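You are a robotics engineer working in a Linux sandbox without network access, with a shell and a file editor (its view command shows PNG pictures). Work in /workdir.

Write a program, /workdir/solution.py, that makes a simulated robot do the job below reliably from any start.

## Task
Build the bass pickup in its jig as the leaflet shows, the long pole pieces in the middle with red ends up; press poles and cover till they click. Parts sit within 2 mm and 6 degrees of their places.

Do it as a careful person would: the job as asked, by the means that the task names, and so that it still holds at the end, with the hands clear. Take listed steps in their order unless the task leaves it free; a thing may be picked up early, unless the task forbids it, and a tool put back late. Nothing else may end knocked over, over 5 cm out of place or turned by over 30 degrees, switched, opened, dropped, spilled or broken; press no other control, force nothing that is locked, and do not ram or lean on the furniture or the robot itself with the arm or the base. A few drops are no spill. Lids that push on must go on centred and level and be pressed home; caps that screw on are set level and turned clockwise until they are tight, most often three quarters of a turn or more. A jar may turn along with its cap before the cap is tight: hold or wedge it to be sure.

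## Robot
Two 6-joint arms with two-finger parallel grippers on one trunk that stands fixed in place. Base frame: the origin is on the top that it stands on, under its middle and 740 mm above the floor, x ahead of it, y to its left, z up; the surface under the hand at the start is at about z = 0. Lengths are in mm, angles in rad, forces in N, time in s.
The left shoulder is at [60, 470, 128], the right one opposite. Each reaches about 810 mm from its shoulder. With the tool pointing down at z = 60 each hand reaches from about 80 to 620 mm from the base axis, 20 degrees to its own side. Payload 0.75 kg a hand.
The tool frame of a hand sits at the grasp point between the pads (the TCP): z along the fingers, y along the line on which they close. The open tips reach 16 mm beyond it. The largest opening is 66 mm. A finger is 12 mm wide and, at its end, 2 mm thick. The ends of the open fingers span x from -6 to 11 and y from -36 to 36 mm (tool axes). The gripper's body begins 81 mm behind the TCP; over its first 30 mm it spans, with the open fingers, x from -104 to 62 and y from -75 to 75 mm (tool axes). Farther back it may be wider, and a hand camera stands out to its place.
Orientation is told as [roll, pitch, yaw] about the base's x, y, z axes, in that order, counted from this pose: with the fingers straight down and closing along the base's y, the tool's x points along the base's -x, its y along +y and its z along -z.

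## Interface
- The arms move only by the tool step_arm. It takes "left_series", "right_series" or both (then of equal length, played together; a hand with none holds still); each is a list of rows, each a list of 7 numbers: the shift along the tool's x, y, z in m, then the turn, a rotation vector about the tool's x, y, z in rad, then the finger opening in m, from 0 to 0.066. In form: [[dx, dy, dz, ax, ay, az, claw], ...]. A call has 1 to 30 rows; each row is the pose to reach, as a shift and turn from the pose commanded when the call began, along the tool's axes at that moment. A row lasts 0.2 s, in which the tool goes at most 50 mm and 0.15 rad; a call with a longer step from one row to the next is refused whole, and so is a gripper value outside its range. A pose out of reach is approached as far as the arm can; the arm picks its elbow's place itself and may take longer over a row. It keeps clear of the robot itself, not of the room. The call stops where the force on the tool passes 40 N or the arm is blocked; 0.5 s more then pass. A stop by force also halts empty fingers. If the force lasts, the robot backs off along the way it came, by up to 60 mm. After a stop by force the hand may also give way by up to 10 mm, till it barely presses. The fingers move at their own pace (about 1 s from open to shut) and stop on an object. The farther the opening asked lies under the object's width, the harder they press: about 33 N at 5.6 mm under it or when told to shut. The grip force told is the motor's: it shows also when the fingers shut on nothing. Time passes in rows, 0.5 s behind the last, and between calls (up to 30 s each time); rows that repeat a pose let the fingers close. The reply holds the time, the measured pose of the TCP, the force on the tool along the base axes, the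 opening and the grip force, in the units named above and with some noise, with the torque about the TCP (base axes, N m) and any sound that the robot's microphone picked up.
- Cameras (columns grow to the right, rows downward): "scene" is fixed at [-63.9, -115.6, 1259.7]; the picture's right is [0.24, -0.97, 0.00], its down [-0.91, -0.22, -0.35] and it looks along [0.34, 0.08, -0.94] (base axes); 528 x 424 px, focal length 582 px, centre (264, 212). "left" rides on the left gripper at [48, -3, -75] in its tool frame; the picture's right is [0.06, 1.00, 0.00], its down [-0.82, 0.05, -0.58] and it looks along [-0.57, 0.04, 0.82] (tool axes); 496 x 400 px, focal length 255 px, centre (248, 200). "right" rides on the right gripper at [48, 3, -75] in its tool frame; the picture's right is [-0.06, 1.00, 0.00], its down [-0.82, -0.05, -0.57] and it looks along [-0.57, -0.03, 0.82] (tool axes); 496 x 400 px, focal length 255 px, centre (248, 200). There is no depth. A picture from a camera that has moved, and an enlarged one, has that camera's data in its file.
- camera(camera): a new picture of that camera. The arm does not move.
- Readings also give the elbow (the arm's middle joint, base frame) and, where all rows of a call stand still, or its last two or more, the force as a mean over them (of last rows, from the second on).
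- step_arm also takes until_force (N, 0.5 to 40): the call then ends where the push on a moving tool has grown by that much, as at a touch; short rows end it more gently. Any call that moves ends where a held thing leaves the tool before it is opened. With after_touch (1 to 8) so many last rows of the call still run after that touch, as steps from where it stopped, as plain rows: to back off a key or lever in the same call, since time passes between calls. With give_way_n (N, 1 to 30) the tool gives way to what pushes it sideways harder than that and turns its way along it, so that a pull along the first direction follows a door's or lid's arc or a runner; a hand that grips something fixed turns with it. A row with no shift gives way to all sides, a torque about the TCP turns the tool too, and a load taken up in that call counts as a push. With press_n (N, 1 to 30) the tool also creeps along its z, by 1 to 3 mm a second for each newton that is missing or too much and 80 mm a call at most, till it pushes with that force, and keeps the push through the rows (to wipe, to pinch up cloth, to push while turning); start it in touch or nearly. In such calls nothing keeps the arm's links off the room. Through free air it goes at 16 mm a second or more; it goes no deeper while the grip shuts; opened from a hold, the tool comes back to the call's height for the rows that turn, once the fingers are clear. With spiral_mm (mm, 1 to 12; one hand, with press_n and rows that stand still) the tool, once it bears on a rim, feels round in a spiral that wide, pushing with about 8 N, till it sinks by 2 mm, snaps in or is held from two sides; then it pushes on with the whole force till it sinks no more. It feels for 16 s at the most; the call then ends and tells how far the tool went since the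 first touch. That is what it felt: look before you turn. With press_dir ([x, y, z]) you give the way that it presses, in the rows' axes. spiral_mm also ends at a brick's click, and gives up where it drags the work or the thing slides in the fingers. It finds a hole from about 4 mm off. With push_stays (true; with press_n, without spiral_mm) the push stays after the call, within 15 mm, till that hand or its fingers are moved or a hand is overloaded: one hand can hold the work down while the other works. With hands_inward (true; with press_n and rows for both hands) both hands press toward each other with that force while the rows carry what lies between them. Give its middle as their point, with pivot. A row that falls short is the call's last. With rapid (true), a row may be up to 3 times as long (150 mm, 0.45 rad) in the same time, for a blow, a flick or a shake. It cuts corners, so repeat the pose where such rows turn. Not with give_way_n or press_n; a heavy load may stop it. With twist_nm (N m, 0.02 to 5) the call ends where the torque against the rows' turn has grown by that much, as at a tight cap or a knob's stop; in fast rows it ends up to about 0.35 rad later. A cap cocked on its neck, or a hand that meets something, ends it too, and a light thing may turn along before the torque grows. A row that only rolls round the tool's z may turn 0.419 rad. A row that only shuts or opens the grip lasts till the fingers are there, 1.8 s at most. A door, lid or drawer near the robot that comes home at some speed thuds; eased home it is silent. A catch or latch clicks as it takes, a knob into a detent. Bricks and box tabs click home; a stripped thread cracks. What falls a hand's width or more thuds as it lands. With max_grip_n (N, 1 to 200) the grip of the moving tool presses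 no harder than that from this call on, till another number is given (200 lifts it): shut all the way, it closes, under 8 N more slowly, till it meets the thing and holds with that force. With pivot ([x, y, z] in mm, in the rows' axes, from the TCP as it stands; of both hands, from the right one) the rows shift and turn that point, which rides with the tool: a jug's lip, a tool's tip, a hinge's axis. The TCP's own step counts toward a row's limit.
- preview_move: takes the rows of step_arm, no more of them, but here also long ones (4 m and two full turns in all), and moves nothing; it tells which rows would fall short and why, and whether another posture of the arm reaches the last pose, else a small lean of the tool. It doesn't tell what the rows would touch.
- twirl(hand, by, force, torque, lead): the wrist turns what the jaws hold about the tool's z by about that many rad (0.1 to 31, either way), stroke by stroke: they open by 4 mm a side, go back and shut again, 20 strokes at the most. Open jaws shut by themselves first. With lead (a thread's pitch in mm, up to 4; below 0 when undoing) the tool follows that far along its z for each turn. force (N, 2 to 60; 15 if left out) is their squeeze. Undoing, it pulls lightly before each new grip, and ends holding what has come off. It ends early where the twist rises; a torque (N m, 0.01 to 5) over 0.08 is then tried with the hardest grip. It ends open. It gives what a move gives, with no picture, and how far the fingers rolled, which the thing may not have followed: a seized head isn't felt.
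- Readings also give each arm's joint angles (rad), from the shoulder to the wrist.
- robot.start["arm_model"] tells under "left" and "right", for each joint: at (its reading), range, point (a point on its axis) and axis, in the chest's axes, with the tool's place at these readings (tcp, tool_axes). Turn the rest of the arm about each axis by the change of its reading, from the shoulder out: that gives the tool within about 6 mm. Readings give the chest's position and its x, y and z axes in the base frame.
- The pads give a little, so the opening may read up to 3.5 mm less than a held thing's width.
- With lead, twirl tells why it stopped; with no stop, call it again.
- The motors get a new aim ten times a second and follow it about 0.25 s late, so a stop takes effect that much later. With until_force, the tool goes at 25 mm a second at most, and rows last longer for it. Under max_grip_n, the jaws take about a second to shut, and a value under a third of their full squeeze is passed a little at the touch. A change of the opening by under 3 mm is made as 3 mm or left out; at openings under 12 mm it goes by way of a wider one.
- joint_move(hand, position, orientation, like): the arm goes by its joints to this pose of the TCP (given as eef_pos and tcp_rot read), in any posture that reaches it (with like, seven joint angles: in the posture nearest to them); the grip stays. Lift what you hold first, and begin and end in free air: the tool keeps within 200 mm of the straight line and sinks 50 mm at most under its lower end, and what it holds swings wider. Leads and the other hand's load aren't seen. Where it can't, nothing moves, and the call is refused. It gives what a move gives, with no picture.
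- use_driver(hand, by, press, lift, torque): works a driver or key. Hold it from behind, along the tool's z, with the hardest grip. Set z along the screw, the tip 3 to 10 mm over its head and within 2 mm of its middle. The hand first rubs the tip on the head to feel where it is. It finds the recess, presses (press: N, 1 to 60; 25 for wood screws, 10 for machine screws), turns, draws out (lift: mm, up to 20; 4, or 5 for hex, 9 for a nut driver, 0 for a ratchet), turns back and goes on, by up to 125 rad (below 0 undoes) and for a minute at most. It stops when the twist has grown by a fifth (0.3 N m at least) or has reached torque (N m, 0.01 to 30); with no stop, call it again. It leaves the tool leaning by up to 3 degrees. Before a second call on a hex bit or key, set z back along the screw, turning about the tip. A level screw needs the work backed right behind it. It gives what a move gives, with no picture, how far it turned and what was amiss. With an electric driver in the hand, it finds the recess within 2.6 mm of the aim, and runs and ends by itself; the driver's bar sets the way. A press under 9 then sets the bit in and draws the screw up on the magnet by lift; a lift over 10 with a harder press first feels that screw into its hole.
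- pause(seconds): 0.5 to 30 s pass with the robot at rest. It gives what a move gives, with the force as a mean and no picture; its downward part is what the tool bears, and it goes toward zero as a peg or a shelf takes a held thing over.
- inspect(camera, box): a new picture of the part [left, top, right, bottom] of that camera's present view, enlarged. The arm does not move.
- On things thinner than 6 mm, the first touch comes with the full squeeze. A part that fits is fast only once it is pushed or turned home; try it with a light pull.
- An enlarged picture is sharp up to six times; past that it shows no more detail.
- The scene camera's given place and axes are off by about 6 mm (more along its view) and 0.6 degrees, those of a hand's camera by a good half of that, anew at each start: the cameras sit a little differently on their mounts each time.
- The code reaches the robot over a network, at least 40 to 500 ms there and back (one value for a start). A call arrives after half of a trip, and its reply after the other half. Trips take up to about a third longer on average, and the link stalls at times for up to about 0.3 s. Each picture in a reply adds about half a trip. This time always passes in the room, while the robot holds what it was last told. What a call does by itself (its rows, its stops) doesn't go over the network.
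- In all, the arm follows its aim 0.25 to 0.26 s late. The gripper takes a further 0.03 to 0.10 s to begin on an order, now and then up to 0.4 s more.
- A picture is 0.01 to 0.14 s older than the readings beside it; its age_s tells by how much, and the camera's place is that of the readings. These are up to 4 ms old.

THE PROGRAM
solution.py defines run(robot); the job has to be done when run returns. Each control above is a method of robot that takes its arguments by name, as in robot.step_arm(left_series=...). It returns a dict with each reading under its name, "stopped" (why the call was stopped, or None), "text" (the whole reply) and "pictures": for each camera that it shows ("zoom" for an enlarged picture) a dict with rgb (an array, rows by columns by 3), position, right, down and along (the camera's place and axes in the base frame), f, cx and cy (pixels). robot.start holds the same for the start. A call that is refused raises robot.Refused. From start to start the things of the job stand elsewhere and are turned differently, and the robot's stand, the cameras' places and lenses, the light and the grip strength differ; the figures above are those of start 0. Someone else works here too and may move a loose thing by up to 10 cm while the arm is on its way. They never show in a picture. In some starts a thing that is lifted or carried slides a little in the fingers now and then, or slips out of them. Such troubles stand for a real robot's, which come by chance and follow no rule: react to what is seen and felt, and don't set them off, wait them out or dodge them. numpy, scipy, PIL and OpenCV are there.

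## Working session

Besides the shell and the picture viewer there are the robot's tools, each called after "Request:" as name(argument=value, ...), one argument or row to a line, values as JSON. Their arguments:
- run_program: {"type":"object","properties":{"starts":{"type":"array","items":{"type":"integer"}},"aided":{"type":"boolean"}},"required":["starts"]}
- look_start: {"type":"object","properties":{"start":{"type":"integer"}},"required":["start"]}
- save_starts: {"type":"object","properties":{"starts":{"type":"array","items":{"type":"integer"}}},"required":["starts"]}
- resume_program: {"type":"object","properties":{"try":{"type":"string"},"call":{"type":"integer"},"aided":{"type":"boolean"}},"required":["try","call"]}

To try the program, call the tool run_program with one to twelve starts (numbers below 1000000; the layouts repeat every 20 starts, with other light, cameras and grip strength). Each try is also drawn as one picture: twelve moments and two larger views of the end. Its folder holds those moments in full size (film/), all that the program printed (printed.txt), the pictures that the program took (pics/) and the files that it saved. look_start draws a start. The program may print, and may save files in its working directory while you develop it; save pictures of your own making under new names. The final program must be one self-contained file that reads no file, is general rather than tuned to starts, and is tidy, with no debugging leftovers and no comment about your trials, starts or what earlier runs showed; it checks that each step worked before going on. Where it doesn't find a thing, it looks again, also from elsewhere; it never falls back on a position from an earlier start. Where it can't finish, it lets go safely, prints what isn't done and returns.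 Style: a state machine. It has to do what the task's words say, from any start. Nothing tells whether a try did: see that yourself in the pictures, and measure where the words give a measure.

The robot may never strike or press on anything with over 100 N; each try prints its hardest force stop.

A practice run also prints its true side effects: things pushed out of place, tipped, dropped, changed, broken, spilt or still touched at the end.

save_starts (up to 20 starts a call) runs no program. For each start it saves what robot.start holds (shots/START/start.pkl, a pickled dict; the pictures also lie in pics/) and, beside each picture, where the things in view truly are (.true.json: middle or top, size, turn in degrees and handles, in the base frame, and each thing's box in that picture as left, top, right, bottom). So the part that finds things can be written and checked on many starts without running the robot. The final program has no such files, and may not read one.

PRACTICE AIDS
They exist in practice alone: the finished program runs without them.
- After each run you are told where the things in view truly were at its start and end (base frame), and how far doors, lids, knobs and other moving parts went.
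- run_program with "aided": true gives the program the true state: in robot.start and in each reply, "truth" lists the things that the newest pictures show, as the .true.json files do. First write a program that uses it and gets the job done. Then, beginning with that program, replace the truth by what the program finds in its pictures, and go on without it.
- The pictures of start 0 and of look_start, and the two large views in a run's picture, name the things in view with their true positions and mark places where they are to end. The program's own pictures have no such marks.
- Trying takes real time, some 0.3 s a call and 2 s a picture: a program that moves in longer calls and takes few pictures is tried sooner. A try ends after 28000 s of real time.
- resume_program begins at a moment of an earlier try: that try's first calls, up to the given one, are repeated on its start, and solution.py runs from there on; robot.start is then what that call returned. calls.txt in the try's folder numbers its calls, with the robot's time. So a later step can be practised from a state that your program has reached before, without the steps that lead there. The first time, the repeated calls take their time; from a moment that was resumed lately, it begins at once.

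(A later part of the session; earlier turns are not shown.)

```bash
cd /workdir && cat build.sh && wc -l src/*.py && cat src/a_math.py
```

```text
#!/bin/bash
# build.sh [experiment files]: solution.py = src parts + given files; no files: the clean final build
cd /workdir
python3 - "$@" <<'P'
import glob,sys
final=len(sys.argv)==1
fs=sorted(glob.glob('src/[a-z]_*.py' if final else 'src/[a-y]_*.py'))+sys.argv[1:]
s='\n\n'.join(open(f).read().rstrip('\n')+'\n' for f in fs)
if final: s=''.join(l for l in s.splitlines(True) if not l.rstrip().endswith('# dbg'))
open('solution.py','w').write(s)
compile(s,'s','exec')
P
  125 src/a_math.py
  247 src/b_vision.py
  435 src/c_parts.py
  310 src/d_hand.py
  520 src/e_job.py
   10 src/z_run.py
 1647 total
"""Builds the bass pickup in its jig: long poles, short poles, coils, cover.

The arms' readings are off by millimetres and degrees, so every step is aimed
with the hand cameras: known edges (baseplate, mat grid, parts, fingertips) are
fitted to enlarged pictures.  Lengths are in mm, in the robot's base frame.
"""
import re
from itertools import product

import cv2
import numpy as np
from scipy.spatial.transform import Rotation

UP = np.array([0.0, 0.0, 1.0])
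DOWN_POSE = np.diag([-1.0, 1.0, -1.0])

# The kit.  Heights are over the table; the plate's frame has y along its length.
MAT_Z, JIG_Z, FLOOR_Z, PLATE_Z = 12.0, 26.0, 28.0, 32.5
GRID, GRID_PHASE = 20.0, 14.0
HOLE_R, POLE_R, CHAMFER, CAP = 4.97, 4.74, 1.19, 3.76
ROWS, PITCH, PITCHES = (-12.5, 12.5), 19.0, (-28.5, -9.5, 9.5, 28.5)
HOLES = [(x, y) for x in ROWS for y in PITCHES]
# What the board is made up of, from the top down: middle, half size, height.
CLAMPS, JIG = ((0, 0), (26, 66), PLATE_Z), ((0, 0), (44, 74), JIG_Z)
RACK, MAT = ((35, 173), (65, 65), 22.0), ((20, 0), (140, 260), MAT_Z)
BLOCKS = (CLAMPS, JIG, RACK, MAT)
LEAFLET = (192.0, 0.65)  # Its foot's x, and how it leans back.
SURVEY = [(30, 180), (0, 0), (100, -110), (-100, -170), (110, 60), (10, -200), (-100, 60), (-90, 220),
          (130, 200), (-10, -310), (-190, -160), (0, 310), (-190, 80), (-190, -310), (120, -280)]
YARD = [(-80, 200), (-80, 140), (-80, 80), (-80, 0), (100, 40), (100, -60), (0, -140), (-60, -200), (80, -180)]
# Where a pole is aimed at its first and further tries: across, and toward the hand.
AIMS = [(0, 0.6), (0, 1.1), (0, 0.2), (0.6, 0.6), (-0.6, 0.6), (0, -0.4)]

# Colour directions in which an edge is sought.
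LIGHT = np.array([0.33, 0.34, 0.33])
YELLOW = np.array([0.5, 0.5, -1.0])
RED = np.array([1.0, -0.7, -0.3])

# Outline of a fingertip in the tool's axes, y counted from its inner face.
FINGER = np.array([[10.0, 7.69, 3.0], [7.35, 1.59, 16.67], [7.55, -0.03, 16.05],
                   [-2.35, -0.1, 15.95], [-9.69, 1.94, -4.0]])
TIP = np.array([2.6, 0.0, 16.0])
PALM = np.array([[x, y, -81.0] for x in (-104, 62) for y in (-75, -35, 0, 35, 75)])
FREE_VIEW = np.array([-0.22, 0.0, 0.975])
OPEN = 66.0
POLE_GRIP = 13.5
LEANS = (-0.56, 1.06)  # How far the tool can lean close over the mat.
UPRIGHT = 0.3
SAG = 3.0
FREE_LAG = 15.0
STIFFNESS = np.array([280, 280, 450, 100, 100, 100]) * 1e3  # N mm to the rad
RISING = np.array([0, 0.022, 0.007, -0.002, 0.005, 0])  # How far the joints trail as the tool rises.
SHOULDER_PLAY = 0.012
BENT_ELBOW = 0.2
STEERING = 0.65
SHOW = False  # dbg


def turn(vector):
    return Rotation.from_rotvec(np.array(vector, float)).as_matrix()


def turn_of(matrix):
    return Rotation.from_matrix(matrix).as_rotvec()


def orthonormal(matrix):
    u, _, v = np.linalg.svd(np.array(matrix, float))
    return u @ v


def unit(vector):
    vector = np.asarray(vector, float)
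    return vector / np.maximum(np.linalg.norm(vector, axis=-1, keepdims=True), 1e-12)


def wrap(angle, period=2 * np.pi):
    return (angle + period / 2) % period - period / 2


def heading(vector):
    return float(np.arctan2(vector[1], vector[0]))


def tool_axes(yaw, lean=0.0):
    """Fingers down, the camera looking toward yaw, the tips leaning that way too."""
    return turn(yaw * UP) @ turn([0, -lean, 0]) @ DOWN_POSE


class Pose:
    """A rigid placement: axes R and origin p."""

    def __init__(self, R=None, p=(0, 0, 0)):
        self.R = np.eye(3) if R is None else np.array(R, float)
        self.p = np.array(p, float)

    def __call__(self, points):
        return np.asarray(points, float) @ self.R.T + self.p

    def __matmul__(self, other):
        return Pose(self.R @ other.R, self(other.p))

    def inverse(self):
        return Pose(self.R.T, -self.R.T @ self.p)

    def shifted(self, shift):
        return Pose(self.R, self.p + shift)

    @property
    def yaw(self):
        return heading(self.R[:, 0])

    @property
    def tilt(self):
        return float(np.arccos(np.clip(self.R[2, 2], -1, 1)))


def level(yaw, p):
    return Pose(turn(yaw * UP), p)


def about(point, vector):
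    """A turn about a point."""
    R = turn(vector)
    return Pose(R, point - R @ point)
```

```bash
cd /workdir && cat src/e_job.py
```

```text
class Trouble(Exception):
    """A step can't be done."""


def lean_of(held):
    """The lean of the tool at which a held thing stands upright."""
    return float(np.arctan2(-held.R[0, 2], -held.R[2, 2]))


def tool_at(axes, tip):
    return Pose(axes, tip - axes @ TIP)


def finger_points(opening):
    """Points on the outer faces of the fingers' ends, in the tool's axes."""
    outer, corner, _, far, root = FINGER
    front, back = np.linspace(corner, outer, 4), np.linspace(far + [0, 1.6, 0], root + [0, 6, 0], 4)
    points = np.vstack([front, back, (front + back) / 2]) + [0, opening / 2, 0]
    return np.vstack([points, points * [1, -1, 1]])


class Job:
    """The assembly as a state machine: each state is a method that gives the next one."""

    def __init__(self, robot):
        self.left, self.right = Hand(robot, "left"), Hand(robot, "right")
        self.hand = self.left
        self.board = None
        self.built, self.tries = [], {}
        self.part = self.place = self.first_spot = None
        self.found = self.hold = self.held = None
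        self.spurned = []
        self.clicks = self.firm_presses = 0

    def attempt(self, what, limit):
        """Counts a try at something for this part; gives the number of earlier ones."""
        key = (what, len(self.built))
        self.tries[key] = self.tries.get(key, 0) + 1
        if self.tries[key] > limit:
            raise Trouble(f"too many tries to {what}")
        return self.tries[key] - 1

    # The hands

    def rise(self, z):
        hand = self.hand
        if hand.pose.p[2] < z - 15:
            hand.go(hand.pose.shifted((z - hand.pose.p[2] + 8) * UP - 8 * hand.outward(hand.pose.p)))

    def park(self):
        side = np.sign(self.hand.shoulder[1])
        self.rise(150)
        self.hand.opening = OPEN
        self.hand.go(Pose(tool_axes(-side * 0.3), [290, side * 330, 240]))

    def use(self, hand):
        """Makes this the hand at work and takes the other out of its way."""
        if hand is not self.hand:
            self.park()
        self.hand = hand
        return hand

    def inward(self, hand):
        """The yaw at which a hand works over the jig: across it from its own side."""
        return self.board.yaw - np.sign(hand.shoulder[1]) * np.pi / 2

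    def has_part(self):
        return self.held is not None and self.hand.gap > 4

    def release(self, clearance):
        self.held = None
        self.hand.grip(min(self.hand.gap + 1.2 + 2 * clearance, OPEN))
        self.hand.lift(45, straight=6)

    # Seeing

    def landmarks(self, eye):
        """The edges that the baseplate shows to an eye, if that is near and high enough."""
        filled = [place[:2] for _, place in self.built]
        edges = plate_edges(eye, [hole for hole in HOLES if hole not in filled])
        clear = eye[2] - PLATE_Z > 0.5 * np.hypot(*eye[:2])
        return edges if clear else [(edge[:0], colour) for edge, colour in edges]

    def look(self, point=None, zoom=1.0, placed=False):
        """A view in which the parts in the jig and in the hand are marked as hiding things."""
        view = self.hand.look(point, zoom)
        for part, place in self.built + [(self.part, self.place)] * placed:
            view.hide(self.board(part.body + place))
        if self.held is not None:
            view.hide((self.hand.pose @ self.held)(self.part.body))
        return view

    def lock(self, view):
        """Corrects the hand's pose, and the view's, by the baseplate and the mat.  Tells whether it could."""
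        hand = self.hand
        pose = track_board(view, self.board, self.landmarks)
        if pose is not None:
            old = hand.pose  # dbg
            hand.correct(self.board @ pose.inverse() @ hand.pose)
            view.pose = hand.pose @ hand.mount
            if np.linalg.norm(hand.pose.p - old.p) > 4: print(' fix', hand.side, hand.pose.p - old.p, note())  # dbg
        return pose is not None

    def sight_board(self, around, anew):
        """Seeks the baseplate from several places and ties the hand to it; anew sets the board's frame."""
        hand = self.hand
        for aside in ([0, 0, 0], [-70, 70, 0], [-70, -70, 0], [50, -90, 0], [50, 90, 0]):
            hand.face(around + aside, 270)
            view = hand.look()
            pose = find_board(view, around, self.landmarks)
            if pose is not None:
                if anew:
                    arm = turn(pose.yaw * UP) @ pose.inverse()(hand.pose.p)
                    self.board = level(pose.yaw, (hand.pose.p - arm) * [1, 1, 0])
                hand.correct(self.board @ pose.inverse() @ hand.pose)
                return True
        return False

    def settle_in(self, hand, around):
        """Ties a hand and its camera to the board, and finds how it has to lean over the jig."""
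        self.use(hand)
        side = np.sign(hand.shoulder[1])
        for aside in ([-30, 120, 0], [40, 170, 0], [-80, 200, 0]):
            hand.face(around + np.multiply(aside, [1, side, 1]), 220, lean=0.0)
            if hand.find_own_camera():
                break
        else:
            raise Trouble(f"the {hand.side} camera doesn't show its fingers")
        if not self.sight_board(around, self.board is None):
            raise Trouble("the baseplate isn't in sight")
        for spot, distance in (([0, 0], 190), ([-50, 50], 200), ([0, 90], 200), ([60, 110], 200)):
            hand.face(self.board([spot[0], side * spot[1], MAT_Z]), distance)
            self.lock(self.look())
        self.set_lean(hand)

    def set_lean(self, hand):
        for hand.lean in np.arange(0.3, 0.9, 0.02):
            axes = tool_axes(self.inward(hand), hand.lean - 0.05)
            if all(hand.reaches(Pose(axes, self.board([*hole, 60]))) for hole in HOLES):
                return

    def sight_held(self):
        """Finds how the part sits in the fingers.  Tells whether it could."""
        hand, part = self.hand, self.part
        if abs(hand.gap + 1.2 - part.width) > 2.8:
            return False
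        for zoom, rock in ((part.zoom, 0.2), (part.zoom * 0.6 + 0.4, 0.6)):
            view = hand.look((hand.pose @ self.held)(part.top / 2), zoom)
            pose = part.in_hand(view, hand.pose @ self.held, hand.pose.R[:, 1], rock)
            if pose is not None:
                held = part.either_way(hand.pose.inverse() @ pose)
                if np.linalg.norm(held.p - self.held.p) > 1.0: print('  slid', held.p - self.held.p, round(np.degrees(lean_of(held) - lean_of(self.held)), 1), note())  # dbg
                self.held = held
                return True
        return False

    def sight_placed(self):
        """How high the part stands over its place, or None where it isn't there."""
        hand, part, home = self.hand, self.part, self.board @ Pose(p=self.place)
        for distance in (0, 170):
            if distance:
                hand.face(home(part.top), distance, self.inward(hand), 0.3)
            self.lock(self.look(placed=True))
            pose = part.in_place(hand.look(home(part.top), part.zoom), home)
            if pose is not None:
                off = home.inverse()(pose(part.top)) - part.top
                print(' placed', off, 'tilt %.1f' % np.degrees(pose.tilt), note())  # dbg
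                if np.hypot(*off[:2]) < 2:
                    return off[2]
        return None

    def is_free(self, pose):
        """Whether bare mat shows all round the place where the part would rest at a pose."""
        middle = pose(self.part.top / 2) * [1, 1, 0] + MAT_Z * UP
        past = np.cross(UP, self.hand.outward(middle)) * isinstance(self.part, Slab)
        self.hand.face(middle + 150 * past, 230 + 70 * np.linalg.norm(past))
        view = self.look()
        self.lock(view)
        image, seen, places = view.from_above(middle, (70, 70), 0.5)
        local = pose.inverse()(places) - self.part.top / 2
        around = np.all(np.abs(local) < np.r_[self.part.half, self.part.height / 2] + [18, 18, 12], -1)
        return np.mean(blueness(image[around & seen]) > 0.12) > 0.95 if np.mean(seen[around]) > 0.5 else False

    # Planning

    def room(self, tool, opening):
        """How much room the open fingers and the palm have at a pose."""
        tool = self.board.inverse() @ tool
        blocks = [*BLOCKS, *((place[:2], part.half, place[2] + part.height) for part, place in self.built)]
        fingers, palm = tool(finger_points(opening)), tool(PALM)
        gaps = [np.maximum(beside(block, points), 3 * (points[:, 2] - block[2])).min()
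                for block in blocks for points in (fingers, palm)]
        return min(*gaps, np.min(LEAFLET[0] + LEAFLET[1] * palm[:, 2] - palm[:, 0]) / 3 + 2)

    def way_home(self, hand, held, aim=(0, 0)):
        """The way on which a held part comes down to where it first meets its place."""
        lean = lean_of(held)
        axes = tool_axes(self.inward(hand), lean)
        if isinstance(self.part, Slab):
            reverse = (axes @ held.R)[:, 0] @ self.board.R[:, 0] < 0
            axes = turn((self.board.yaw + np.pi * reverse) * UP) @ held.R.T
        elif hand.lean - 0.12 < lean < hand.lean - 0.05:
            axes = tool_axes(self.inward(hand), hand.lean - 0.05)
        aside = [aim[0], aim[1] * np.sign(hand.shoulder[1]), self.part.stroke]
        return Way(hand, Pose(axes, self.board(np.add(self.place, aside)) - axes @ held.p), held.p)

    def regrips(self, hand, held):
        """How often the part, held like this, has to be set down before it can go in its place."""
        tip, lean = held.inverse()(TIP), lean_of(held)
        if isinstance(self.part, Pole):
            sound = 9.0 < tip[2] < self.part.height - 2 and np.hypot(*tip[:2]) < 6 and 0.15 < lean
        else:
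            sound = 2.0 < tip[2] < self.part.height - 1.5 and abs(tip[1]) < 36 and -0.3 < lean
        if sound and lean < 0.8 and hand.reaches(self.way_home(hand, held).goal, 65):
            return 0
        return 1 if LEANS[0] < lean < LEANS[1] else 2

    def holds_to_try(self, hand, found):
        """Poses of the tool in the found part's frame, each with its cost."""
        part, holds = self.part, []
        if isinstance(part, Slab):
            for yaw, lean, along, less in product((1, -1), (0, 0.15, 0.3, hand.lean, 0.62), (0, 19, -19), (0, 3)):
                tool = tool_at(tool_axes(yaw * np.pi / 2, lean), part.top + [0, along, less - part.bite])
                holds.append((8 * lean + abs(along) / 8 + less, tool))
        elif found.tilt < UPRIGHT:
            for swing, lean in product(np.arange(-3, 5) * np.pi / 4, (hand.lean, 0.7, 0.0)):
                tool = tool_at(tool_axes(self.inward(hand) + swing, lean), found(POLE_GRIP * UP))
                cost = 2 * abs(swing) + 20 * abs(lean - hand.lean) + 8 * (hand is self.right)
                holds.append((cost, found.inverse() @ tool))
        else:
            for yaw, lean, along in product((0, np.pi), (-0.54, -0.25, 0, 0.25, 0.5), (0.5, 0.3, 0.7, 0.15, 0.85)):
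                tip = found(along * part.top) + (1.5 + 4.5 * abs(np.sin(lean)) - POLE_R) * UP
                tool = tool_at(tool_axes(heading(found.R[:, 2]) + yaw, lean), tip)
                holds.append((3 * abs(lean) + 20 * abs(along - 0.5), found.inverse() @ tool))
        return holds

    def best_hold(self, found, most=2):
        """The hand, hold and clearance that suit a part lying so, with that many regrips at most, or None."""
        part, choices = self.part, []
        for hand in (self.left, self.right):
            for cost, hold in self.holds_to_try(hand, found):
                tool = found @ hold
                cost += abs(hand.swing(tool) - heading(hand.outward(tool.p))) / 2
                cost += 15 * sum(np.abs(hold(FINGER) - other(FINGER)).max() < 3 for other in self.spurned)
                rooms = np.array([self.room(tool, part.width + 2 * clearance) for clearance in part.clearances])
                cramps = 3 * np.maximum(3 - rooms, 0) + 8 * np.maximum(1 - rooms, 0) + [0, 2, 4]
                cramped, clearance = min(zip(cramps, part.clearances))
                choices.append((cost + cramped, hand, hold, clearance))
        best, least = None, np.inf
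        for cost, hand, hold, clearance in sorted(choices, key=lambda choice: choice[0]):
            if cost >= least:
                break
            regrips = self.regrips(hand, part.either_way(hold.inverse()))
            if regrips <= most and cost + 14 * regrips < least and hand.reaches(found @ hold, 60):
                best, least = (hand, hold, clearance), cost + 14 * regrips
        return best

    def can_rest(self, tool, regrips):
        """Whether the held part can be let go at a pose of the tool, and taken again well enough."""
        return (self.room(tool.shifted(1.5 * UP), self.part.width + 8) > 2 and self.hand.reaches(tool)
                and self.best_hold(self.at_rest(tool @ self.held), regrips) is not None)

    def resting_place(self):
        """A pose of the tool that rests the held part where it came from or in the yard, or None."""
        hand, held, lean = self.hand, self.held, lean_of(self.held)
        back = self.found @ held.inverse()
        if isinstance(self.part, Slab) and self.found.p[2] < JIG_Z - 4 and self.can_rest(back, 0):
            return back
        upright = LEANS[0] < lean < LEANS[1]
        lean = lean if upright else wrap(lean - np.pi / 2, np.pi)
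        for spot in sorted(YARD, key=lambda spot: np.linalg.norm(self.board([*spot, 0]) - hand.shoulder)):
            for swing in np.array([0, 1, -1, 2, -2, 3, -3, 4]) * np.pi / 4:
                axes = tool_axes(self.inward(hand) + swing, lean)
                body = (Pose(axes) @ held)(self.part.body)
                tool = Pose(axes, self.board([*spot, MAT_Z]) - [*body.mean(0)[:2], body[:, 2].min()])
                if self.can_rest(tool, 1 - upright):
                    if self.is_free(tool @ held):
                        return tool
                    break
        return None

    def at_rest(self, pose):
        """The pose that the part settles in when it is let go at that one."""
        if pose.tilt > 0.8:
            return self.part.laid(pose(self.part.top / 2), unit(pose.R[:, 2] * [1, 1, 0]))
        return level(pose.yaw if isinstance(self.part, Slab) else 0.0, pose.p)

    def way_to(self, pose):
        if isinstance(self.part, Slab):
            return Way(self.hand, pose @ self.hold, TIP, pose.R[:, 2], self.part.bite)
        return Way(self.hand, pose @ self.hold, TIP, UP, 8.0 * (pose.tilt > UPRIGHT))

    # Feeling

    def feel_in(self, aim, firm):
        """Lowers the held part into its place.  Tells whether it is far enough in to be let go."""
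        hand, part = self.hand, self.part
        way = self.way_home(hand, self.held, aim)
        hand.lower(way, 2.5)
        aside = hand.miss(way)[0]
        print(' aim', aside[:2], '%.1f askew %.3f' % (hand.miss(way)[1], hand.askew(way)), end=' ')  # dbg
        if np.linalg.norm(aside) > 1.5:
            return False
        hand.lower(way, 0.0, 1.5, firm)
        way = self.way_home(hand, self.held, np.subtract(aim, AIMS[0]))
        hand.lower(way, -part.entry[1], 1.5, firm)
        depth = -hand.miss(way)[1]
        print('IN %.1f' % depth, hand.miss(way)[0][:2], hand.force, note())  # dbg
        if depth < part.entry[0] or isinstance(part, Slab):
            return depth >= part.entry[0]
        view = hand.look((hand.pose @ self.held)(part.top), part.zoom)
        pose = part.in_hand(view, hand.pose @ self.held, hand.pose.R[:, 1], lowest=10.0)
        print('  top', pose and (pose(part.top) - self.board(self.place + part.top), round(np.degrees(pose.tilt), 1)))  # dbg
        return depth > 2.7 if pose is None else pose(part.top)[2] < FLOOR_Z + part.height + 2.6

    def bear_down(self, way, limit):
        """Presses in steps till a click is heard or the force reaches a limit.  Tells whether it did."""
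        hand, posture = self.hand, self.hand.q.copy()
        for _ in range(30):
            aside, above = hand.miss(way)
            print('%.1f/%.0f(%.1f,%.1f)' % (-above, hand.force[2], *aside[:2]), end=' ')  # dbg
            if hand.clicks > self.clicks or np.linalg.norm(aside) > 3.5 or above < -4:
                break
            if hand.force[2] > limit:
                return True
            if not hand.push(way.point, posture, 3.0):
                break
        return False

    # States

    def locate(self):
        self.settle_in(self.right, np.array([340.0, -50.0, PLATE_Z]))
        self.settle_in(self.left, self.board(PLATE_Z * UP))
        return self.next_part

    def relocate(self):
        """The board isn't where it was."""
        self.attempt("find the board again", 3)
        print(' RELOCATE', note())  # dbg
        if self.sight_board(self.board(PLATE_Z * UP), True):
            self.set_lean(self.left)
            self.set_lean(self.right)
        return self.find if self.held is None else self.carry

    def next_part(self):
        if len(self.built) == len(PLAN):
            return None
        self.part, self.place = PLAN[len(self.built)]
        self.first_spot, self.spurned = self.part.usual_spot, []
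        print('PART', len(self.built), self.part.name, note())  # dbg
        return self.find

    def find(self):
        """Looks for the part, at its likeliest spot first."""
        self.attempt(f"find a {self.part.name}", 10)
        part, first = self.part, self.first_spot
        self.hand.opening = OPEN
        self.rise(110)
        for spot in sorted(SURVEY, key=lambda spot: np.hypot(*np.subtract(spot, first))) * 2:
            hand = self.use(self.left if spot[1] > (-50 if isinstance(part, Pole) else 100) else self.right)
            point = self.board([*spot, MAT_Z])
            if isinstance(part, Pole):
                hand.face(point, 240, self.inward(hand) + 0.4 * np.sign(hand.shoulder[1]))
            else:
                hand.face(point, 330, self.board.yaw)
            view = self.look()
            self.lock(view)
            for sighting in part.sightings(view, self.board, point):
                self.found = part.close_up(hand, self.board, sighting)
                if self.found is not None and not self.is_built(self.found):
                    return self.choose_hold
        raise Trouble(f"no {part.name} is in sight")

    def is_built(self, pose):
        return any(part is self.part and np.linalg.norm(self.board(place) - pose.p) < 8 for part, place in self.built)

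    def choose_hold(self):
        choice = self.best_hold(self.found)
        if choice is None:
            raise Trouble(f"the {self.part.name} is out of reach")
        hand, self.hold, clearance = choice
        print(' hold', hand.side, 'lean %.2f' % lean_of(self.hold.inverse()), self.hold(TIP), clearance, 'at', self.board.inverse()(self.found.p), 'tilt %.1f' % np.degrees(self.found.tilt), note())  # dbg
        self.use(hand).opening = min(self.part.width + 2 * clearance, OPEN)
        return self.take

    def take(self):
        self.attempt(f"take a {self.part.name}", 16)
        hand, part = self.hand, self.part
        hand.hover(self.way_to(self.found), 32)
        if isinstance(part, Pole) and self.found.tilt > UPRIGHT:
            self.lock(self.look())
        pose = part.near(hand.look(self.found(0.7 * part.top), part.zoom), self.found)
        if pose is None:
            print('  GONE', note())  # dbg
            self.first_spot = self.board.inverse()(self.found.p)[:2]
            return self.find
        self.found, way = pose, self.way_to(pose)
        if np.linalg.norm(hand.miss(way)[0]) > 6 or hand.askew(way) > 0.08:
            print('  again', hand.miss(way), hand.askew(way))  # dbg
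            return self.take
        if not hand.lower(way, 0.3, 3.5, 12.0) and hand.miss(way)[1] > 2.5:
            print('  BLOCKED', hand.miss(way), note())  # dbg
            self.spurned.append(self.hold)
            hand.lift(50, straight=6)
            return self.choose_hold
        print(' grasp', hand.miss(way)[0], '%.1f' % hand.miss(way)[1], note())  # dbg
        hand.grip(0.0)
        self.held = part.either_way(Pose(self.hold.R.T, hand.pose.inverse()(pose.p) * [1, 0, 1]))
        hand.lift(58, straight=11)
        return self.carry if self.sight_held() else self.set_down

    def carry(self):
        self.attempt(f"carry a {self.part.name}", 24)
        hand = self.hand
        if self.regrips(hand, self.held):
            return self.set_down
        hand.hover(self.way_home(hand, self.held), 27 if isinstance(self.part, Pole) else 22)
        locked = self.lock(self.look())
        if not self.sight_held():
            return self.set_down
        if not locked:
            return self.relocate if self.attempt("see the jig", 9) % 3 == 2 else self.carry
        way = self.way_home(hand, self.held)
        aside, above = hand.miss(way)
        print(' hover', aside, '%.1f askew %.3f' % (above, hand.askew(way)), note())  # dbg
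        return self.insert if np.linalg.norm(aside) < 4.5 and above > 16 and hand.askew(way) < 0.05 else self.carry

    def insert(self):
        hand, part = self.hand, self.part
        missed = self.attempt(f"put a {part.name} in", 14)
        is_pole = isinstance(part, Pole)
        hand.lower(self.way_home(hand, self.held), 15 if is_pole else 11)
        self.lock(self.look(self.board([*self.place[:2], PLATE_Z]), 2 if is_pole else 1))
        if not self.sight_held():
            return self.set_down
        self.clicks, self.firm_presses = hand.clicks, 0
        aim = np.subtract(AIMS[missed % len(AIMS)], (0, 0 if is_pole else 0.3))
        if self.feel_in(aim, 10.5 if is_pole and missed < 3 else 13.0):
            self.release(2.6 if part is COIL else 5.0)
            return self.check
        print(' MISS', note())  # dbg
        hand.lift(28, straight=max(-hand.miss(self.way_home(hand, self.held))[1], 0))
        return self.carry if self.sight_held() else self.set_down

    def check(self):
        part = self.part
        rise = self.sight_placed()
        if rise is None:
            print('  NOT THERE', note())  # dbg
            self.first_spot = (0, 0)
            return self.find
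        clicked = self.hand.clicks > self.clicks
        if rise < 1.9 and (clicked or part is COIL or self.firm_presses >= 2):
            self.built.append((part, self.place))
            return self.next_part
        return self.press

    def press(self):
        part = self.part
        self.attempt(f"press a {part.name} home", 6)
        heard = self.hand.clicks - self.clicks
        hand = self.use(self.right if isinstance(part, Slab) else self.hand)
        self.clicks = hand.clicks - heard
        spot = self.board(self.place + part.top)
        upright = isinstance(part, Slab) and hand.reaches(tool_at(tool_axes(self.inward(hand)), spot), 50)
        axes = tool_axes(self.inward(hand), 0.0 if upright else hand.lean)
        point = TIP if upright else FINGER[2] * [1, 0, 1]
        way = Way(hand, Pose(axes, spot - axes @ point), point)
        hand.opening = {COIL: 14.0, COVER: 44.0}.get(part, 0.0)
        hand.hover(way, 22)
        self.lock(self.look(placed=True))
        hand.lower(way, 2.0, 2.5)
        eased = hand.command
        self.firm_presses += self.bear_down(way, 12 if part is COIL else 33)
        print('CLICK' if hand.clicks > self.clicks else 'silent', hand.miss(way)[0][:2], hand.force, note())  # dbg
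        hand.travel(hand.straight(eased, 12))
        hand.lift(45)
        return self.check

    def set_down(self):
        """Rests the part in the yard to take it anew; if it has slipped out, it is sought."""
        hand, part = self.hand, self.part
        self.rise(100)
        if not self.has_part():
            print(' LOST', note())  # dbg
            self.held, self.first_spot = None, (0, 0)
            return self.find
        self.attempt(f"set a {part.name} down", 8)
        tool = self.resting_place()
        if tool is None:
            raise Trouble(f"there is no room to set the {part.name} down")
        print(' SETDOWN', self.board.inverse()(tool.p), 'lean %.2f' % lean_of(self.held), note())  # dbg
        if not self.rest(tool):
            return self.set_down
        return self.choose_hold

    def rest(self, tool):
        """Lowers the held part onto the mat and lets go.  Tells whether it was still held."""
        hand, part = self.hand, self.part
        middle = self.held(part.top / 2)
        hand.hover(Way(hand, tool, middle), 30)
        self.lock(self.look())
        if not self.has_part():
            return False
        hand.lower(Way(hand, tool, middle), 5.0)
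        hand.lower(Way(hand, tool, middle, straight=4.0), -3.0, 1.5, 8.5)
        print(' rest %.1f' % hand.miss(Way(hand, tool, middle))[1], hand.force, note())  # dbg
        self.found = self.at_rest(hand.pose @ self.held)
        self.spurned = []
        self.release(4.0)
        return True

    def wind_up(self):
        """Lets go of what is still held, on the mat, and takes the hands away."""
        if self.has_part():
            self.rise(100)
            axes = tool_axes(self.inward(self.hand), np.clip(lean_of(self.held), 0.0, 0.7))
            self.rest(tool_at(axes, self.board([-80, 100 * np.sign(self.hand.shoulder[1]), MAT_Z + 10])))
        self.park()
```

```bash
cd /workdir && cat src/d_hand.py src/z_run.py dbg.py dbgrun.py sm.py
```

```text
class Chain:
    """An arm's kinematics, from the model that the robot gives."""

    def __init__(self, start, side):
        model = start["arm_model"][side]
        chest = Pose(orthonormal(np.array(start["chest axes"]).T), start["chest position"])
        self.used = [i for i, axis in enumerate(model["axis"]) if np.linalg.norm(axis) > 0.5]
        self.home = np.array(model["at"])[self.used]
        self.range = np.array(model["range"])[self.used]
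        self.points = chest(np.array(model["point"])[self.used])
        self.axes = unit(np.array(model["axis"])[self.used]) @ chest.R.T
        self.tool = chest @ Pose(orthonormal(np.array(model["tool_axes"]).T), model["tcp"])

    def forward(self, q):
        pose, axes, points = Pose(), [], []
        turns = Rotation.from_rotvec(self.axes * (q - self.home)[:, None]).as_matrix()
        for axis, point, R in zip(self.axes, self.points, turns):
            axes.append(pose.R @ axis)
            points.append(pose(point))
            pose = pose @ Pose(R, point - R @ point)
        pose = pose @ self.tool
        return pose, np.vstack([np.cross(axes, pose.p - np.array(points)).T, np.transpose(axes)])

    def inverse(self, goal, q):
        """Joint angles for a pose, sought from q on, and whether they meet it."""
        q, weights = np.array(q, float), np.array([1, 1, 1, 200, 200, 200.0])
        for _ in range(60):
            pose, J = self.forward(q)
            miss = np.r_[goal.p - pose.p, turn_of(goal.R @ pose.R.T)] * weights
            if np.linalg.norm(miss) < 1e-3:
                return q, True
            J = J * weights[:, None]
            step = np.linalg.solve(J.T @ J + 4 * np.eye(6), J.T @ miss)
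            q += step * min(1, 0.35 / np.abs(step).max())
        return q, False

    def allows(self, q, margin):
        """Whether the joints are that far from their ends, and the elbow well bent."""
        inside = np.abs(q - self.range.mean(1)) < np.ptp(self.range, axis=1) / 2 - margin
        return bool(inside.all() and q[2] > BENT_ELBOW + margin)

    def follows(self, path, q):
        for pose in path:
            q, met = self.inverse(pose, q)
            if not met or not self.allows(q, 0.02):
                return False
        return True

    def by_joints(self, first, last):
        """The poses on the way from one posture to another, a row apart."""
        count = int(np.abs(last - first).sum() / 0.075) + 1
        return [self.forward(q)[0] for q in np.linspace(first, last, count + 1)[1:]]


class Way:
    """The path on which a point of the tool comes down to its place at a goal pose.

    The last stretch follows axis.  Above it the path slants, which keeps the joints
    turning one way, out of their play.
    """

    def __init__(self, hand, goal, point, axis=UP, straight=0.0):
        self.goal, self.point, self.straight = goal, point, straight
        self.axis, self.out = axis / axis[2], hand.outward(goal(point))
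        self.slant = 0.2 * self.out + 0.1 * np.cross(UP, self.out)

    def at(self, height):
        return self.goal(self.point) + height * self.axis + max(height - self.straight, 0) * self.slant


class Hand:
    """An arm with its camera.  pose is where the tool truly is, as far as is known."""

    def __init__(self, robot, side):
        self.robot, self.side = robot, side
        self.chain = Chain(robot.start, side)
        self.shoulder = self.chain.points[0]
        self.lens = robot.start["pictures"][side]
        self.mount = self.chain.tool.inverse() @ given_pose(self.lens)
        self.offsets, self.base, self.fixed_at = np.zeros(6), np.zeros(3), np.zeros(6)
        self.doubt = np.diag([0.04] * 6 + [15.0, 15.0, 4.0]) ** 2
        self.opening, self.lean = OPEN, 0.0
        self.clicks = 0
        self.adrift = False
        self.take(robot.start)
        self.command = Pose(DOWN_POSE, self.reading.p)

    # Readings

    def ask(self, control, **arguments):
        """Calls the robot, listening for clicks."""
        reply = control(**arguments)
        self.clicks += bool(re.search(r"heard:.*(snap|click)", reply["text"]))
        if 'heard' in reply['text']: print(' [%s %s]' % (re.search('heard.*', reply['text'])[0][:60], list(arguments)[0]), end=' ')  # dbg
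        return reply

    def take(self, reply):
        self.reply, self.tool_from_camera = reply, None
        self.gap = reply[self.side + "_finger_gap"]
        self.force = np.array(reply[self.side + "_ft_force"])
        self.q = np.array(reply[self.side + "_joint angles"])[self.chain.used]
        axes = Rotation.from_euler("xyz", reply[self.side + "_tcp_rot"]).as_matrix()
        self.read(Pose(axes @ DOWN_POSE, reply[self.side + "_eef_pos"]))

    def read(self, reading):
        self.reading = reading
        self.q = self.chain.inverse(reading, self.q)[0]
        self.pose = self.chain.forward(self.q + self.offsets)[0].shifted(self.base)

    def correct(self, pose):
        """Takes this as the tool's true pose.

        A Kalman filter puts the difference down to the joints' offsets and the arm's base.
        """
        self.doubt += (np.linalg.norm(self.q - self.fixed_at) + 0.3) * np.diag([0.002] * 6 + [1.0] * 3) ** 2
        self.fixed_at = self.q.copy()
        for _ in range(3):
            H = np.hstack([self.chain.forward(self.q + self.offsets)[1], np.eye(6, 3)])
            gain = self.doubt @ H.T @ np.linalg.inv(H @ self.doubt @ H.T)
            change = gain @ np.r_[pose.p - self.pose.p, turn_of(pose.R @ self.pose.R.T)]
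            self.offsets, self.base = self.offsets + change[:6], self.base + change[6:]
            self.read(self.reading)
        self.doubt -= gain @ H @ self.doubt

    # Reach

    def outward(self, point):
        return unit((point - self.shoulder) * [1, 1, 0])

    def swing(self, pose):
        """The tool's yaw, counted on from straight out of the shoulder."""
        out = heading(self.outward(pose.p))
        return out + wrap(heading(np.cross(pose.R[:, 1], UP)) - out)

    def solve(self, goal):
        """The true joint angles at a goal, or None where it is out of reach."""
        round_by = heading(self.outward(goal.p)) - heading(self.outward(self.chain.tool.p))
        seed = np.array([self.chain.home[0], 0.4, 1.2, 0.0, 1.2, self.chain.home[5]])
        seed[0] += round_by * np.sign(self.chain.axes[0, 2])
        seed[5] += (self.swing(goal) - round_by) * np.sign(self.chain.axes[5, 2])
        q, met = self.chain.inverse(goal.shifted(-self.base), seed)
        return q if met and self.chain.allows(q - self.offsets, 0.08) else None

    def reaches(self, goal, above=75.0):
        out = self.outward(goal.p)
        return all(self.solve(goal.shifted((5 + 0.2 * z) * out + z * UP)) is not None for z in (0, above))

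    # Moves

    def play(self, path):
        """Commands a list of poses, one a row.  Tells whether it ran to its end."""
        back = self.command.inverse()
        rows = [[float(x) for x in (*back(pose.p) / 1000, *turn_of(back.R @ pose.R).round(7),
                                    self.opening / 1000)] for pose in path]
        self.take(self.ask(self.robot.step_arm, **{self.side + "_series": rows}))
        self.command = path[-1]
        off = self.command.inverse() @ self.reading
        if (self.reply["stopped"] or "out of reach" in self.reply["text"]
                or np.linalg.norm(off.p) > 60 or np.linalg.norm(turn_of(off.R)) > 0.14):
            print('  ADRIFT', self.reply["stopped"], [l for l in self.reply['text'].split('\n') if not l.startswith(('left_','right_','chest'))], off.p, note())  # dbg
            self.command, self.adrift = self.reading, True
            return False
        return True

    def anchor(self):
        """Commands a pose outright, a little higher and nearer: after a stop the last one isn't known."""
        aim = self.reading.shifted(15 * UP - 15 * self.outward(self.reading.p))
        angles = Rotation.from_matrix(aim.R @ DOWN_POSE).as_euler("xyz")
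        try:
            self.take(self.ask(self.robot.joint_move, hand=self.side, position=aim.p.tolist(),
                               orientation=angles.tolist(), like=list(self.reply[self.side + "_joint angles"])))
        except self.robot.Refused:
            return
        self.command, self.adrift = aim, False

    def straight(self, end, step=30.0):
        start = self.command
        yaw = (self.swing(end) - self.swing(start)) * UP
        tilt, shift = turn_of(end.R @ (turn(yaw) @ start.R).T), end.p - start.p
        angle = np.linalg.norm(yaw) + np.linalg.norm(tilt)
        count = int(np.ceil(max(np.linalg.norm(shift) / step, angle / 0.14, 1)))
        return [Pose(turn(s * tilt) @ turn(s * yaw) @ start.R, start.p + s * shift)
                for s in np.arange(1, count + 1) / count]

    def travel(self, path):
        return all(self.play(path[k:k + 30]) for k in range(0, len(path), 30))

    def shift(self, by, step=30.0):
        return self.travel(self.straight(self.command.shifted(by), step))

    def go(self, goal, rest=0):
        """Moves to within a centimetre or so of a true pose: straight, or else by the joints."""
        if self.adrift and self.pose.p[2] > 80:
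            self.anchor()
        q = self.solve(goal)
        if q is None:
            aim = Pose(self.reading.R @ self.pose.R.T @ goal.R, goal.p + self.reading.p - self.pose.p)
        else:
            aim = self.chain.forward(q - self.offsets)[0]
        path = self.straight(aim.shifted(SAG * UP))
        if q is not None and not self.chain.follows(path, self.q):
            path = self.chain.by_joints(self.chain.inverse(self.command, self.q)[0], q - self.offsets)
            print('  by joints', len(path), 'low %.0f' % min(pose.p[2] for pose in path), note())  # dbg
        return self.travel(path + path[-1:] * rest)

    def grip(self, opening):
        self.opening = opening
        self.play([self.command] * 2)

    def miss(self, way):
        """How far the point is beside its way, and how high on it."""
        height = (self.pose(way.point) - way.at(0))[2]
        return self.pose(way.point) - way.at(height), height

    def askew(self, way):
        return np.linalg.norm(turn_of(way.goal.R @ self.pose.R.T))

    def hover(self, way, height):
        """Comes to about that height on a way, from well above, so that the descent is steady."""
        self.go(way.goal.shifted(way.at(height + 46) - way.at(0)))
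        self.lower(way, height + 12, 11.0)
        self.lower(way, height + 1, 4.5)

    def lower(self, way, height, step=2.5, firm=np.inf):
        """Steers down a way to that height in short steps.  Tells whether it got there.

        It gives up where the tool stays farther behind its command than it ever does in
        free air or, near the way's end, meets more than firm newtons.
        """
        for _ in range(60):
            aside, above = self.miss(way)
            if above < height + 0.2 * step:
                return True
            if self.reading.p[2] - self.command.p[2] > FREE_LAG or (above < 4 and self.force[2] > firm):
                break
            drop = min(step, above - height + 0.3)
            move = way.at(above - drop) - way.at(above) - STEERING * aside
            twist = np.eye(3)
            if above > 14 and self.askew(way) > 0.012:
                twist = turn(STEERING * turn_of(way.goal.R @ self.pose.R.T))
            arm = self.pose.R @ way.point
            aim = Pose(twist @ self.command.R, self.command.p + move + arm - twist @ arm)
            if not self.travel(self.straight(aim)):
                break
            if firm < 99 and above < 4: print('%.1f/%.0f' % (-self.miss(way)[1], self.force[2]), end=' ')  # dbg
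        return False

    def push(self, point, posture, newtons):
        """Presses about that much harder, straight down at a point of the tool.

        The shoulder does the work; the other joints are kept to the posture, so that
        the point doesn't skate.
        """
        force = -newtons * UP
        torque = self.chain.forward(self.q)[1].T @ np.r_[force, np.cross(self.reading.R @ point, force)]
        aims = self.chain.inverse(self.command, self.q)[0] + torque / STIFFNESS
        shoulder = max(aims[1], self.q[1] + SHOULDER_PLAY)
        aims += STEERING * (posture - self.q)
        aims[1] = shoulder
        return self.play([self.chain.forward(aims)[0]])

    def lift(self, height, straight=0.0):
        """Takes up the joints' play and raises the tool, the first stretch dead straight."""
        start = self.pose.p.copy()
        self.play([self.chain.forward(self.q - RISING)[0]])
        for _ in range(int(straight)):
            moved = self.pose.p - start
            if moved[2] > straight:
                break
            self.shift(3 * UP - 0.7 * moved * [1, 1, 0])
        self.shift((start + height * UP - self.pose.p) * [0.7, 0.7, 1], step=15)

    # Pictures

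    def look(self, point=None, zoom=1.0):
        """A picture, enlarged round a point if one is given."""
        if point is None:
            picture = self.ask(self.robot.camera, camera=self.side)["pictures"][self.side]
        else:
            camera = View(self.lens, self.pose @ self.mount)
            size = np.round(camera.size / zoom)
            corner = np.round(np.clip(camera.project(point) - size / 2, 0, camera.size - size))
            frame = [int(x) for x in (*corner, *(corner + size))]
            picture = self.ask(self.robot.inspect, camera=self.side, box=frame)["pictures"]["zoom"]
        # The pictures' places don't quite agree with the readings, so only their changes are used.
        self.tool_from_camera = self.tool_from_camera or given_pose(picture).inverse() @ self.reading
        self.read(given_pose(picture) @ self.tool_from_camera)
        view = View(picture, self.pose @ self.mount)
        for finger in finger_bodies(self.gap):
            view.hide(self.pose(finger))
        return view

    def face(self, point, distance, yaw=None, lean=-0.15):
        """Goes where the camera has the point in its free view, leaning as little as it can."""
        yaw = heading(self.outward(point)) if yaw is None else yaw
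        for lean in np.arange(lean, 0.9, 0.07):
            axes = tool_axes(yaw, lean)
            goal = Pose(axes, point - axes @ (self.mount.p + distance * FREE_VIEW))
            if self.reaches(goal, 10):
                return self.go(goal, rest=2)
        return False

    def find_own_camera(self):
        """Sets the camera's place on the hand from how it sees the open fingertips."""
        view = self.look(self.pose(TIP), 2)
        view.pose, view.hidden = self.mount, 0 * view.hidden
        error, met = camera_error(view, self.gap)
        if met > 0.75:
            self.mount = error @ self.mount
        return met > 0.75
def run(robot):
    job = Job(robot)
    state = job.locate
    try:
        while state is not None:
            state = state()
    except (Trouble, robot.Refused) as trouble:
        left = ", ".join(part.name for part, _ in PLAN[len(job.built):])
        print(f"Stopped: {trouble}.  Not done: {left}.")
    job.wind_up()
import pickle, builtins, os, time as _time
LOG=[]; STATES=[]; CALLS=[0]; TAG=['']; JOB=[]
np.set_printoptions(precision=2,suppress=True,linewidth=190,legacy='1.25')
_out=open('dbg.txt','w')
def print(*a,**k): builtins.print(*a,**k,file=_out); _out.flush()
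_look=Hand.look
def _l(self,point=None,zoom=1.0):
    v=_look(self,point,zoom); keep(v,self.side,self.pose,self.gap,self.reply['time']); return v
def keep(v,side,pose,gap,t):
    ok,j=cv2.imencode('.png',v.rgb.astype(np.uint8))
    LOG.append(dict(tag=TAG[0],side=side,png=j,f=v.f,cx=v.centre[0]+.5,cy=v.centre[1]+.5,cam=(v.pose.R,v.pose.p),tool=(pose.R,pose.p),gap=gap,t=t,job=freeze({k:x for k,x in vars(JOB[0]).items() if k not in('left','right','tries','hand')}) if JOB else None,board=None if not JOB or JOB[0].board is None else (JOB[0].board.R,JOB[0].board.p)))
Hand.look=_l
def tag(t): TAG[0]=t
def note(): return '#%d t%d'%(len(LOG),LOG[-1]['t'] if LOG else 0)
def dump(): pickle.dump(LOG,open('log.pkl','wb')); pickle.dump(STATES,open('states.pkl','wb'))
class Counted:
    def __init__(s,r): s._r=r; s.start=r.start; s.Refused=r.Refused
    def __getattr__(s,n):
        f=getattr(s._r,n)
        def g(**k):
            CALLS[0]+=1
            return f(**k)
        return g
def freeze(o,top=False):
    if isinstance(o,Counted): return '__robot__'
    if isinstance(o,(Pole,Slab)): return '__part__'+{LONG:'LONG',SHORT:'SHORT',COIL:'COIL',COVER:'COVER'}[o]
    if isinstance(o,Hand) and not top: return '__hand__'+o.side
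    if isinstance(o,dict): return {k:(freeze(v,k in('left','right')) if k not in('pictures','rgb') else None) for k,v in o.items()}
    if isinstance(o,list): return [freeze(v) for v in o]
    if isinstance(o,tuple): return tuple(freeze(v) for v in o)
    if type(o).__name__=='method': return '__method__'+o.__name__
    if hasattr(o,'__dict__') and type(o).__name__ in globals(): return {'__cls__':type(o).__name__,**freeze(vars(o))}
    return o
def thaw(o,robot):
    if isinstance(o,str) and o=='__robot__': return robot
    if isinstance(o,str) and o.startswith('__part__'): return globals()[o[8:]]
    if isinstance(o,dict):
        d={k:thaw(v,robot) for k,v in o.items() if k!='__cls__'}
        if '__cls__' in o:
            x=object.__new__(globals()[o['__cls__']]); vars(x).update(d); return x
        return d
    if isinstance(o,list): return [thaw(v,robot) for v in o]
    if isinstance(o,tuple): return tuple(thaw(v,robot) for v in o)
    return o
def begin(robot):
    robot=Counted(robot)
    if robot.start['time']>0.5:
        name,calls,t,frozen=pickle.load(open('/workdir/resume.pkl','rb')); job=thaw(frozen,robot); CALLS[0]=calls
        for k,v in vars(job).items():
            if isinstance(v,str) and v.startswith('__hand__'): setattr(job,k,getattr(job,v[8:]))
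            if isinstance(v,str) and v.startswith('__method__'): setattr(job,k,getattr(job,v[10:]))
        for h in (job.left,job.right): h.lens['rgb']=np.zeros((400,496,3),np.uint8)
        print('resumed',name,calls,t,robot.start['time'])
    else: job,name=Job(robot),'locate'
    job.robot=robot; JOB.append(job); return job,getattr(job,name)
def drive(job,state,until=lambda s:False):
    while state:
        tag(state.__name__); STATES.append((state.__name__,CALLS[0],max(job.left.reply['time'],job.right.reply['time']),freeze(job)))
        if until(state): return state
        state=state()
def guarded(f):
    try: f()
    except Trouble as t: print('TROUBLE',t,TAG,note())
    except Exception:
        import traceback; print(traceback.format_exc()); builtins.print('CRASH')
    finally: dump()
MOVES=[]
_play=Hand.play
def _p(self,path):
    r=_play(self,path)
    MOVES.append(dict(tag=TAG[0],side=self.side,t=self.reply['time'],n=len(path),c=self.chain.inverse(self.command,self.q)[0],q=self.q.copy(),cmd=self.command.p.copy(),read=self.reading.p.copy(),pose=(self.pose.R,self.pose.p),f=self.force.copy(),m=np.array(self.reply[self.side+'_wrist_torque']),gap=self.gap,call=CALLS[0],pics=len(LOG)))
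    return r
Hand.play=_p
_dump=dump
def dump(): _dump(); pickle.dump(MOVES,open('moves.pkl','wb'))
def run(robot):
    job,state=begin(robot)
    guarded(lambda: (drive(job,state),print('DONE',note())))
    guarded(job.wind_up)
# sm.py RUN : short summary of the dbg.txt of each start of a run
import sys,glob,re
for d in sorted(glob.glob('runs/%s_start*'%sys.argv[1]),key=lambda d:int(d.split('start')[1])):
    T=open(d+'/dbg.txt').read(); parts=T.split('PART ')[1:]; out=[]
    for p in parts:
        s=''
        s+='m'*p.count('MISS')+'a'*p.count('again')+'n'*p.count('no fix')+'t'*p.count('tally')+'S'*sum(1 for m in re.finditer(r'slid \[(.*?)\] (\S+)',p) if max(abs(float(x)) for x in m[1].split())>1.5)+'A'*p.count('ADRIFT')+'Q'*p.count('silent')+'L'*p.count('LOST')+'D'*p.count('SETDOWN')
        c=re.findall(r'CLICK \[.*?\] \[(.*?)\]',p)
        out.append(p.split()[0]+s+(':%.0f'%float(c[-1].split()[2]) if c else ':c' if 'CLICK' in p else ''))
    end=[l for l in T.split('\n') if l.startswith(('TROUBLE','Trace','DONE'))]
    print(d.split('_')[1],' '.join(out),end,re.findall(r' t(\d+)',T)[-1:] )
```

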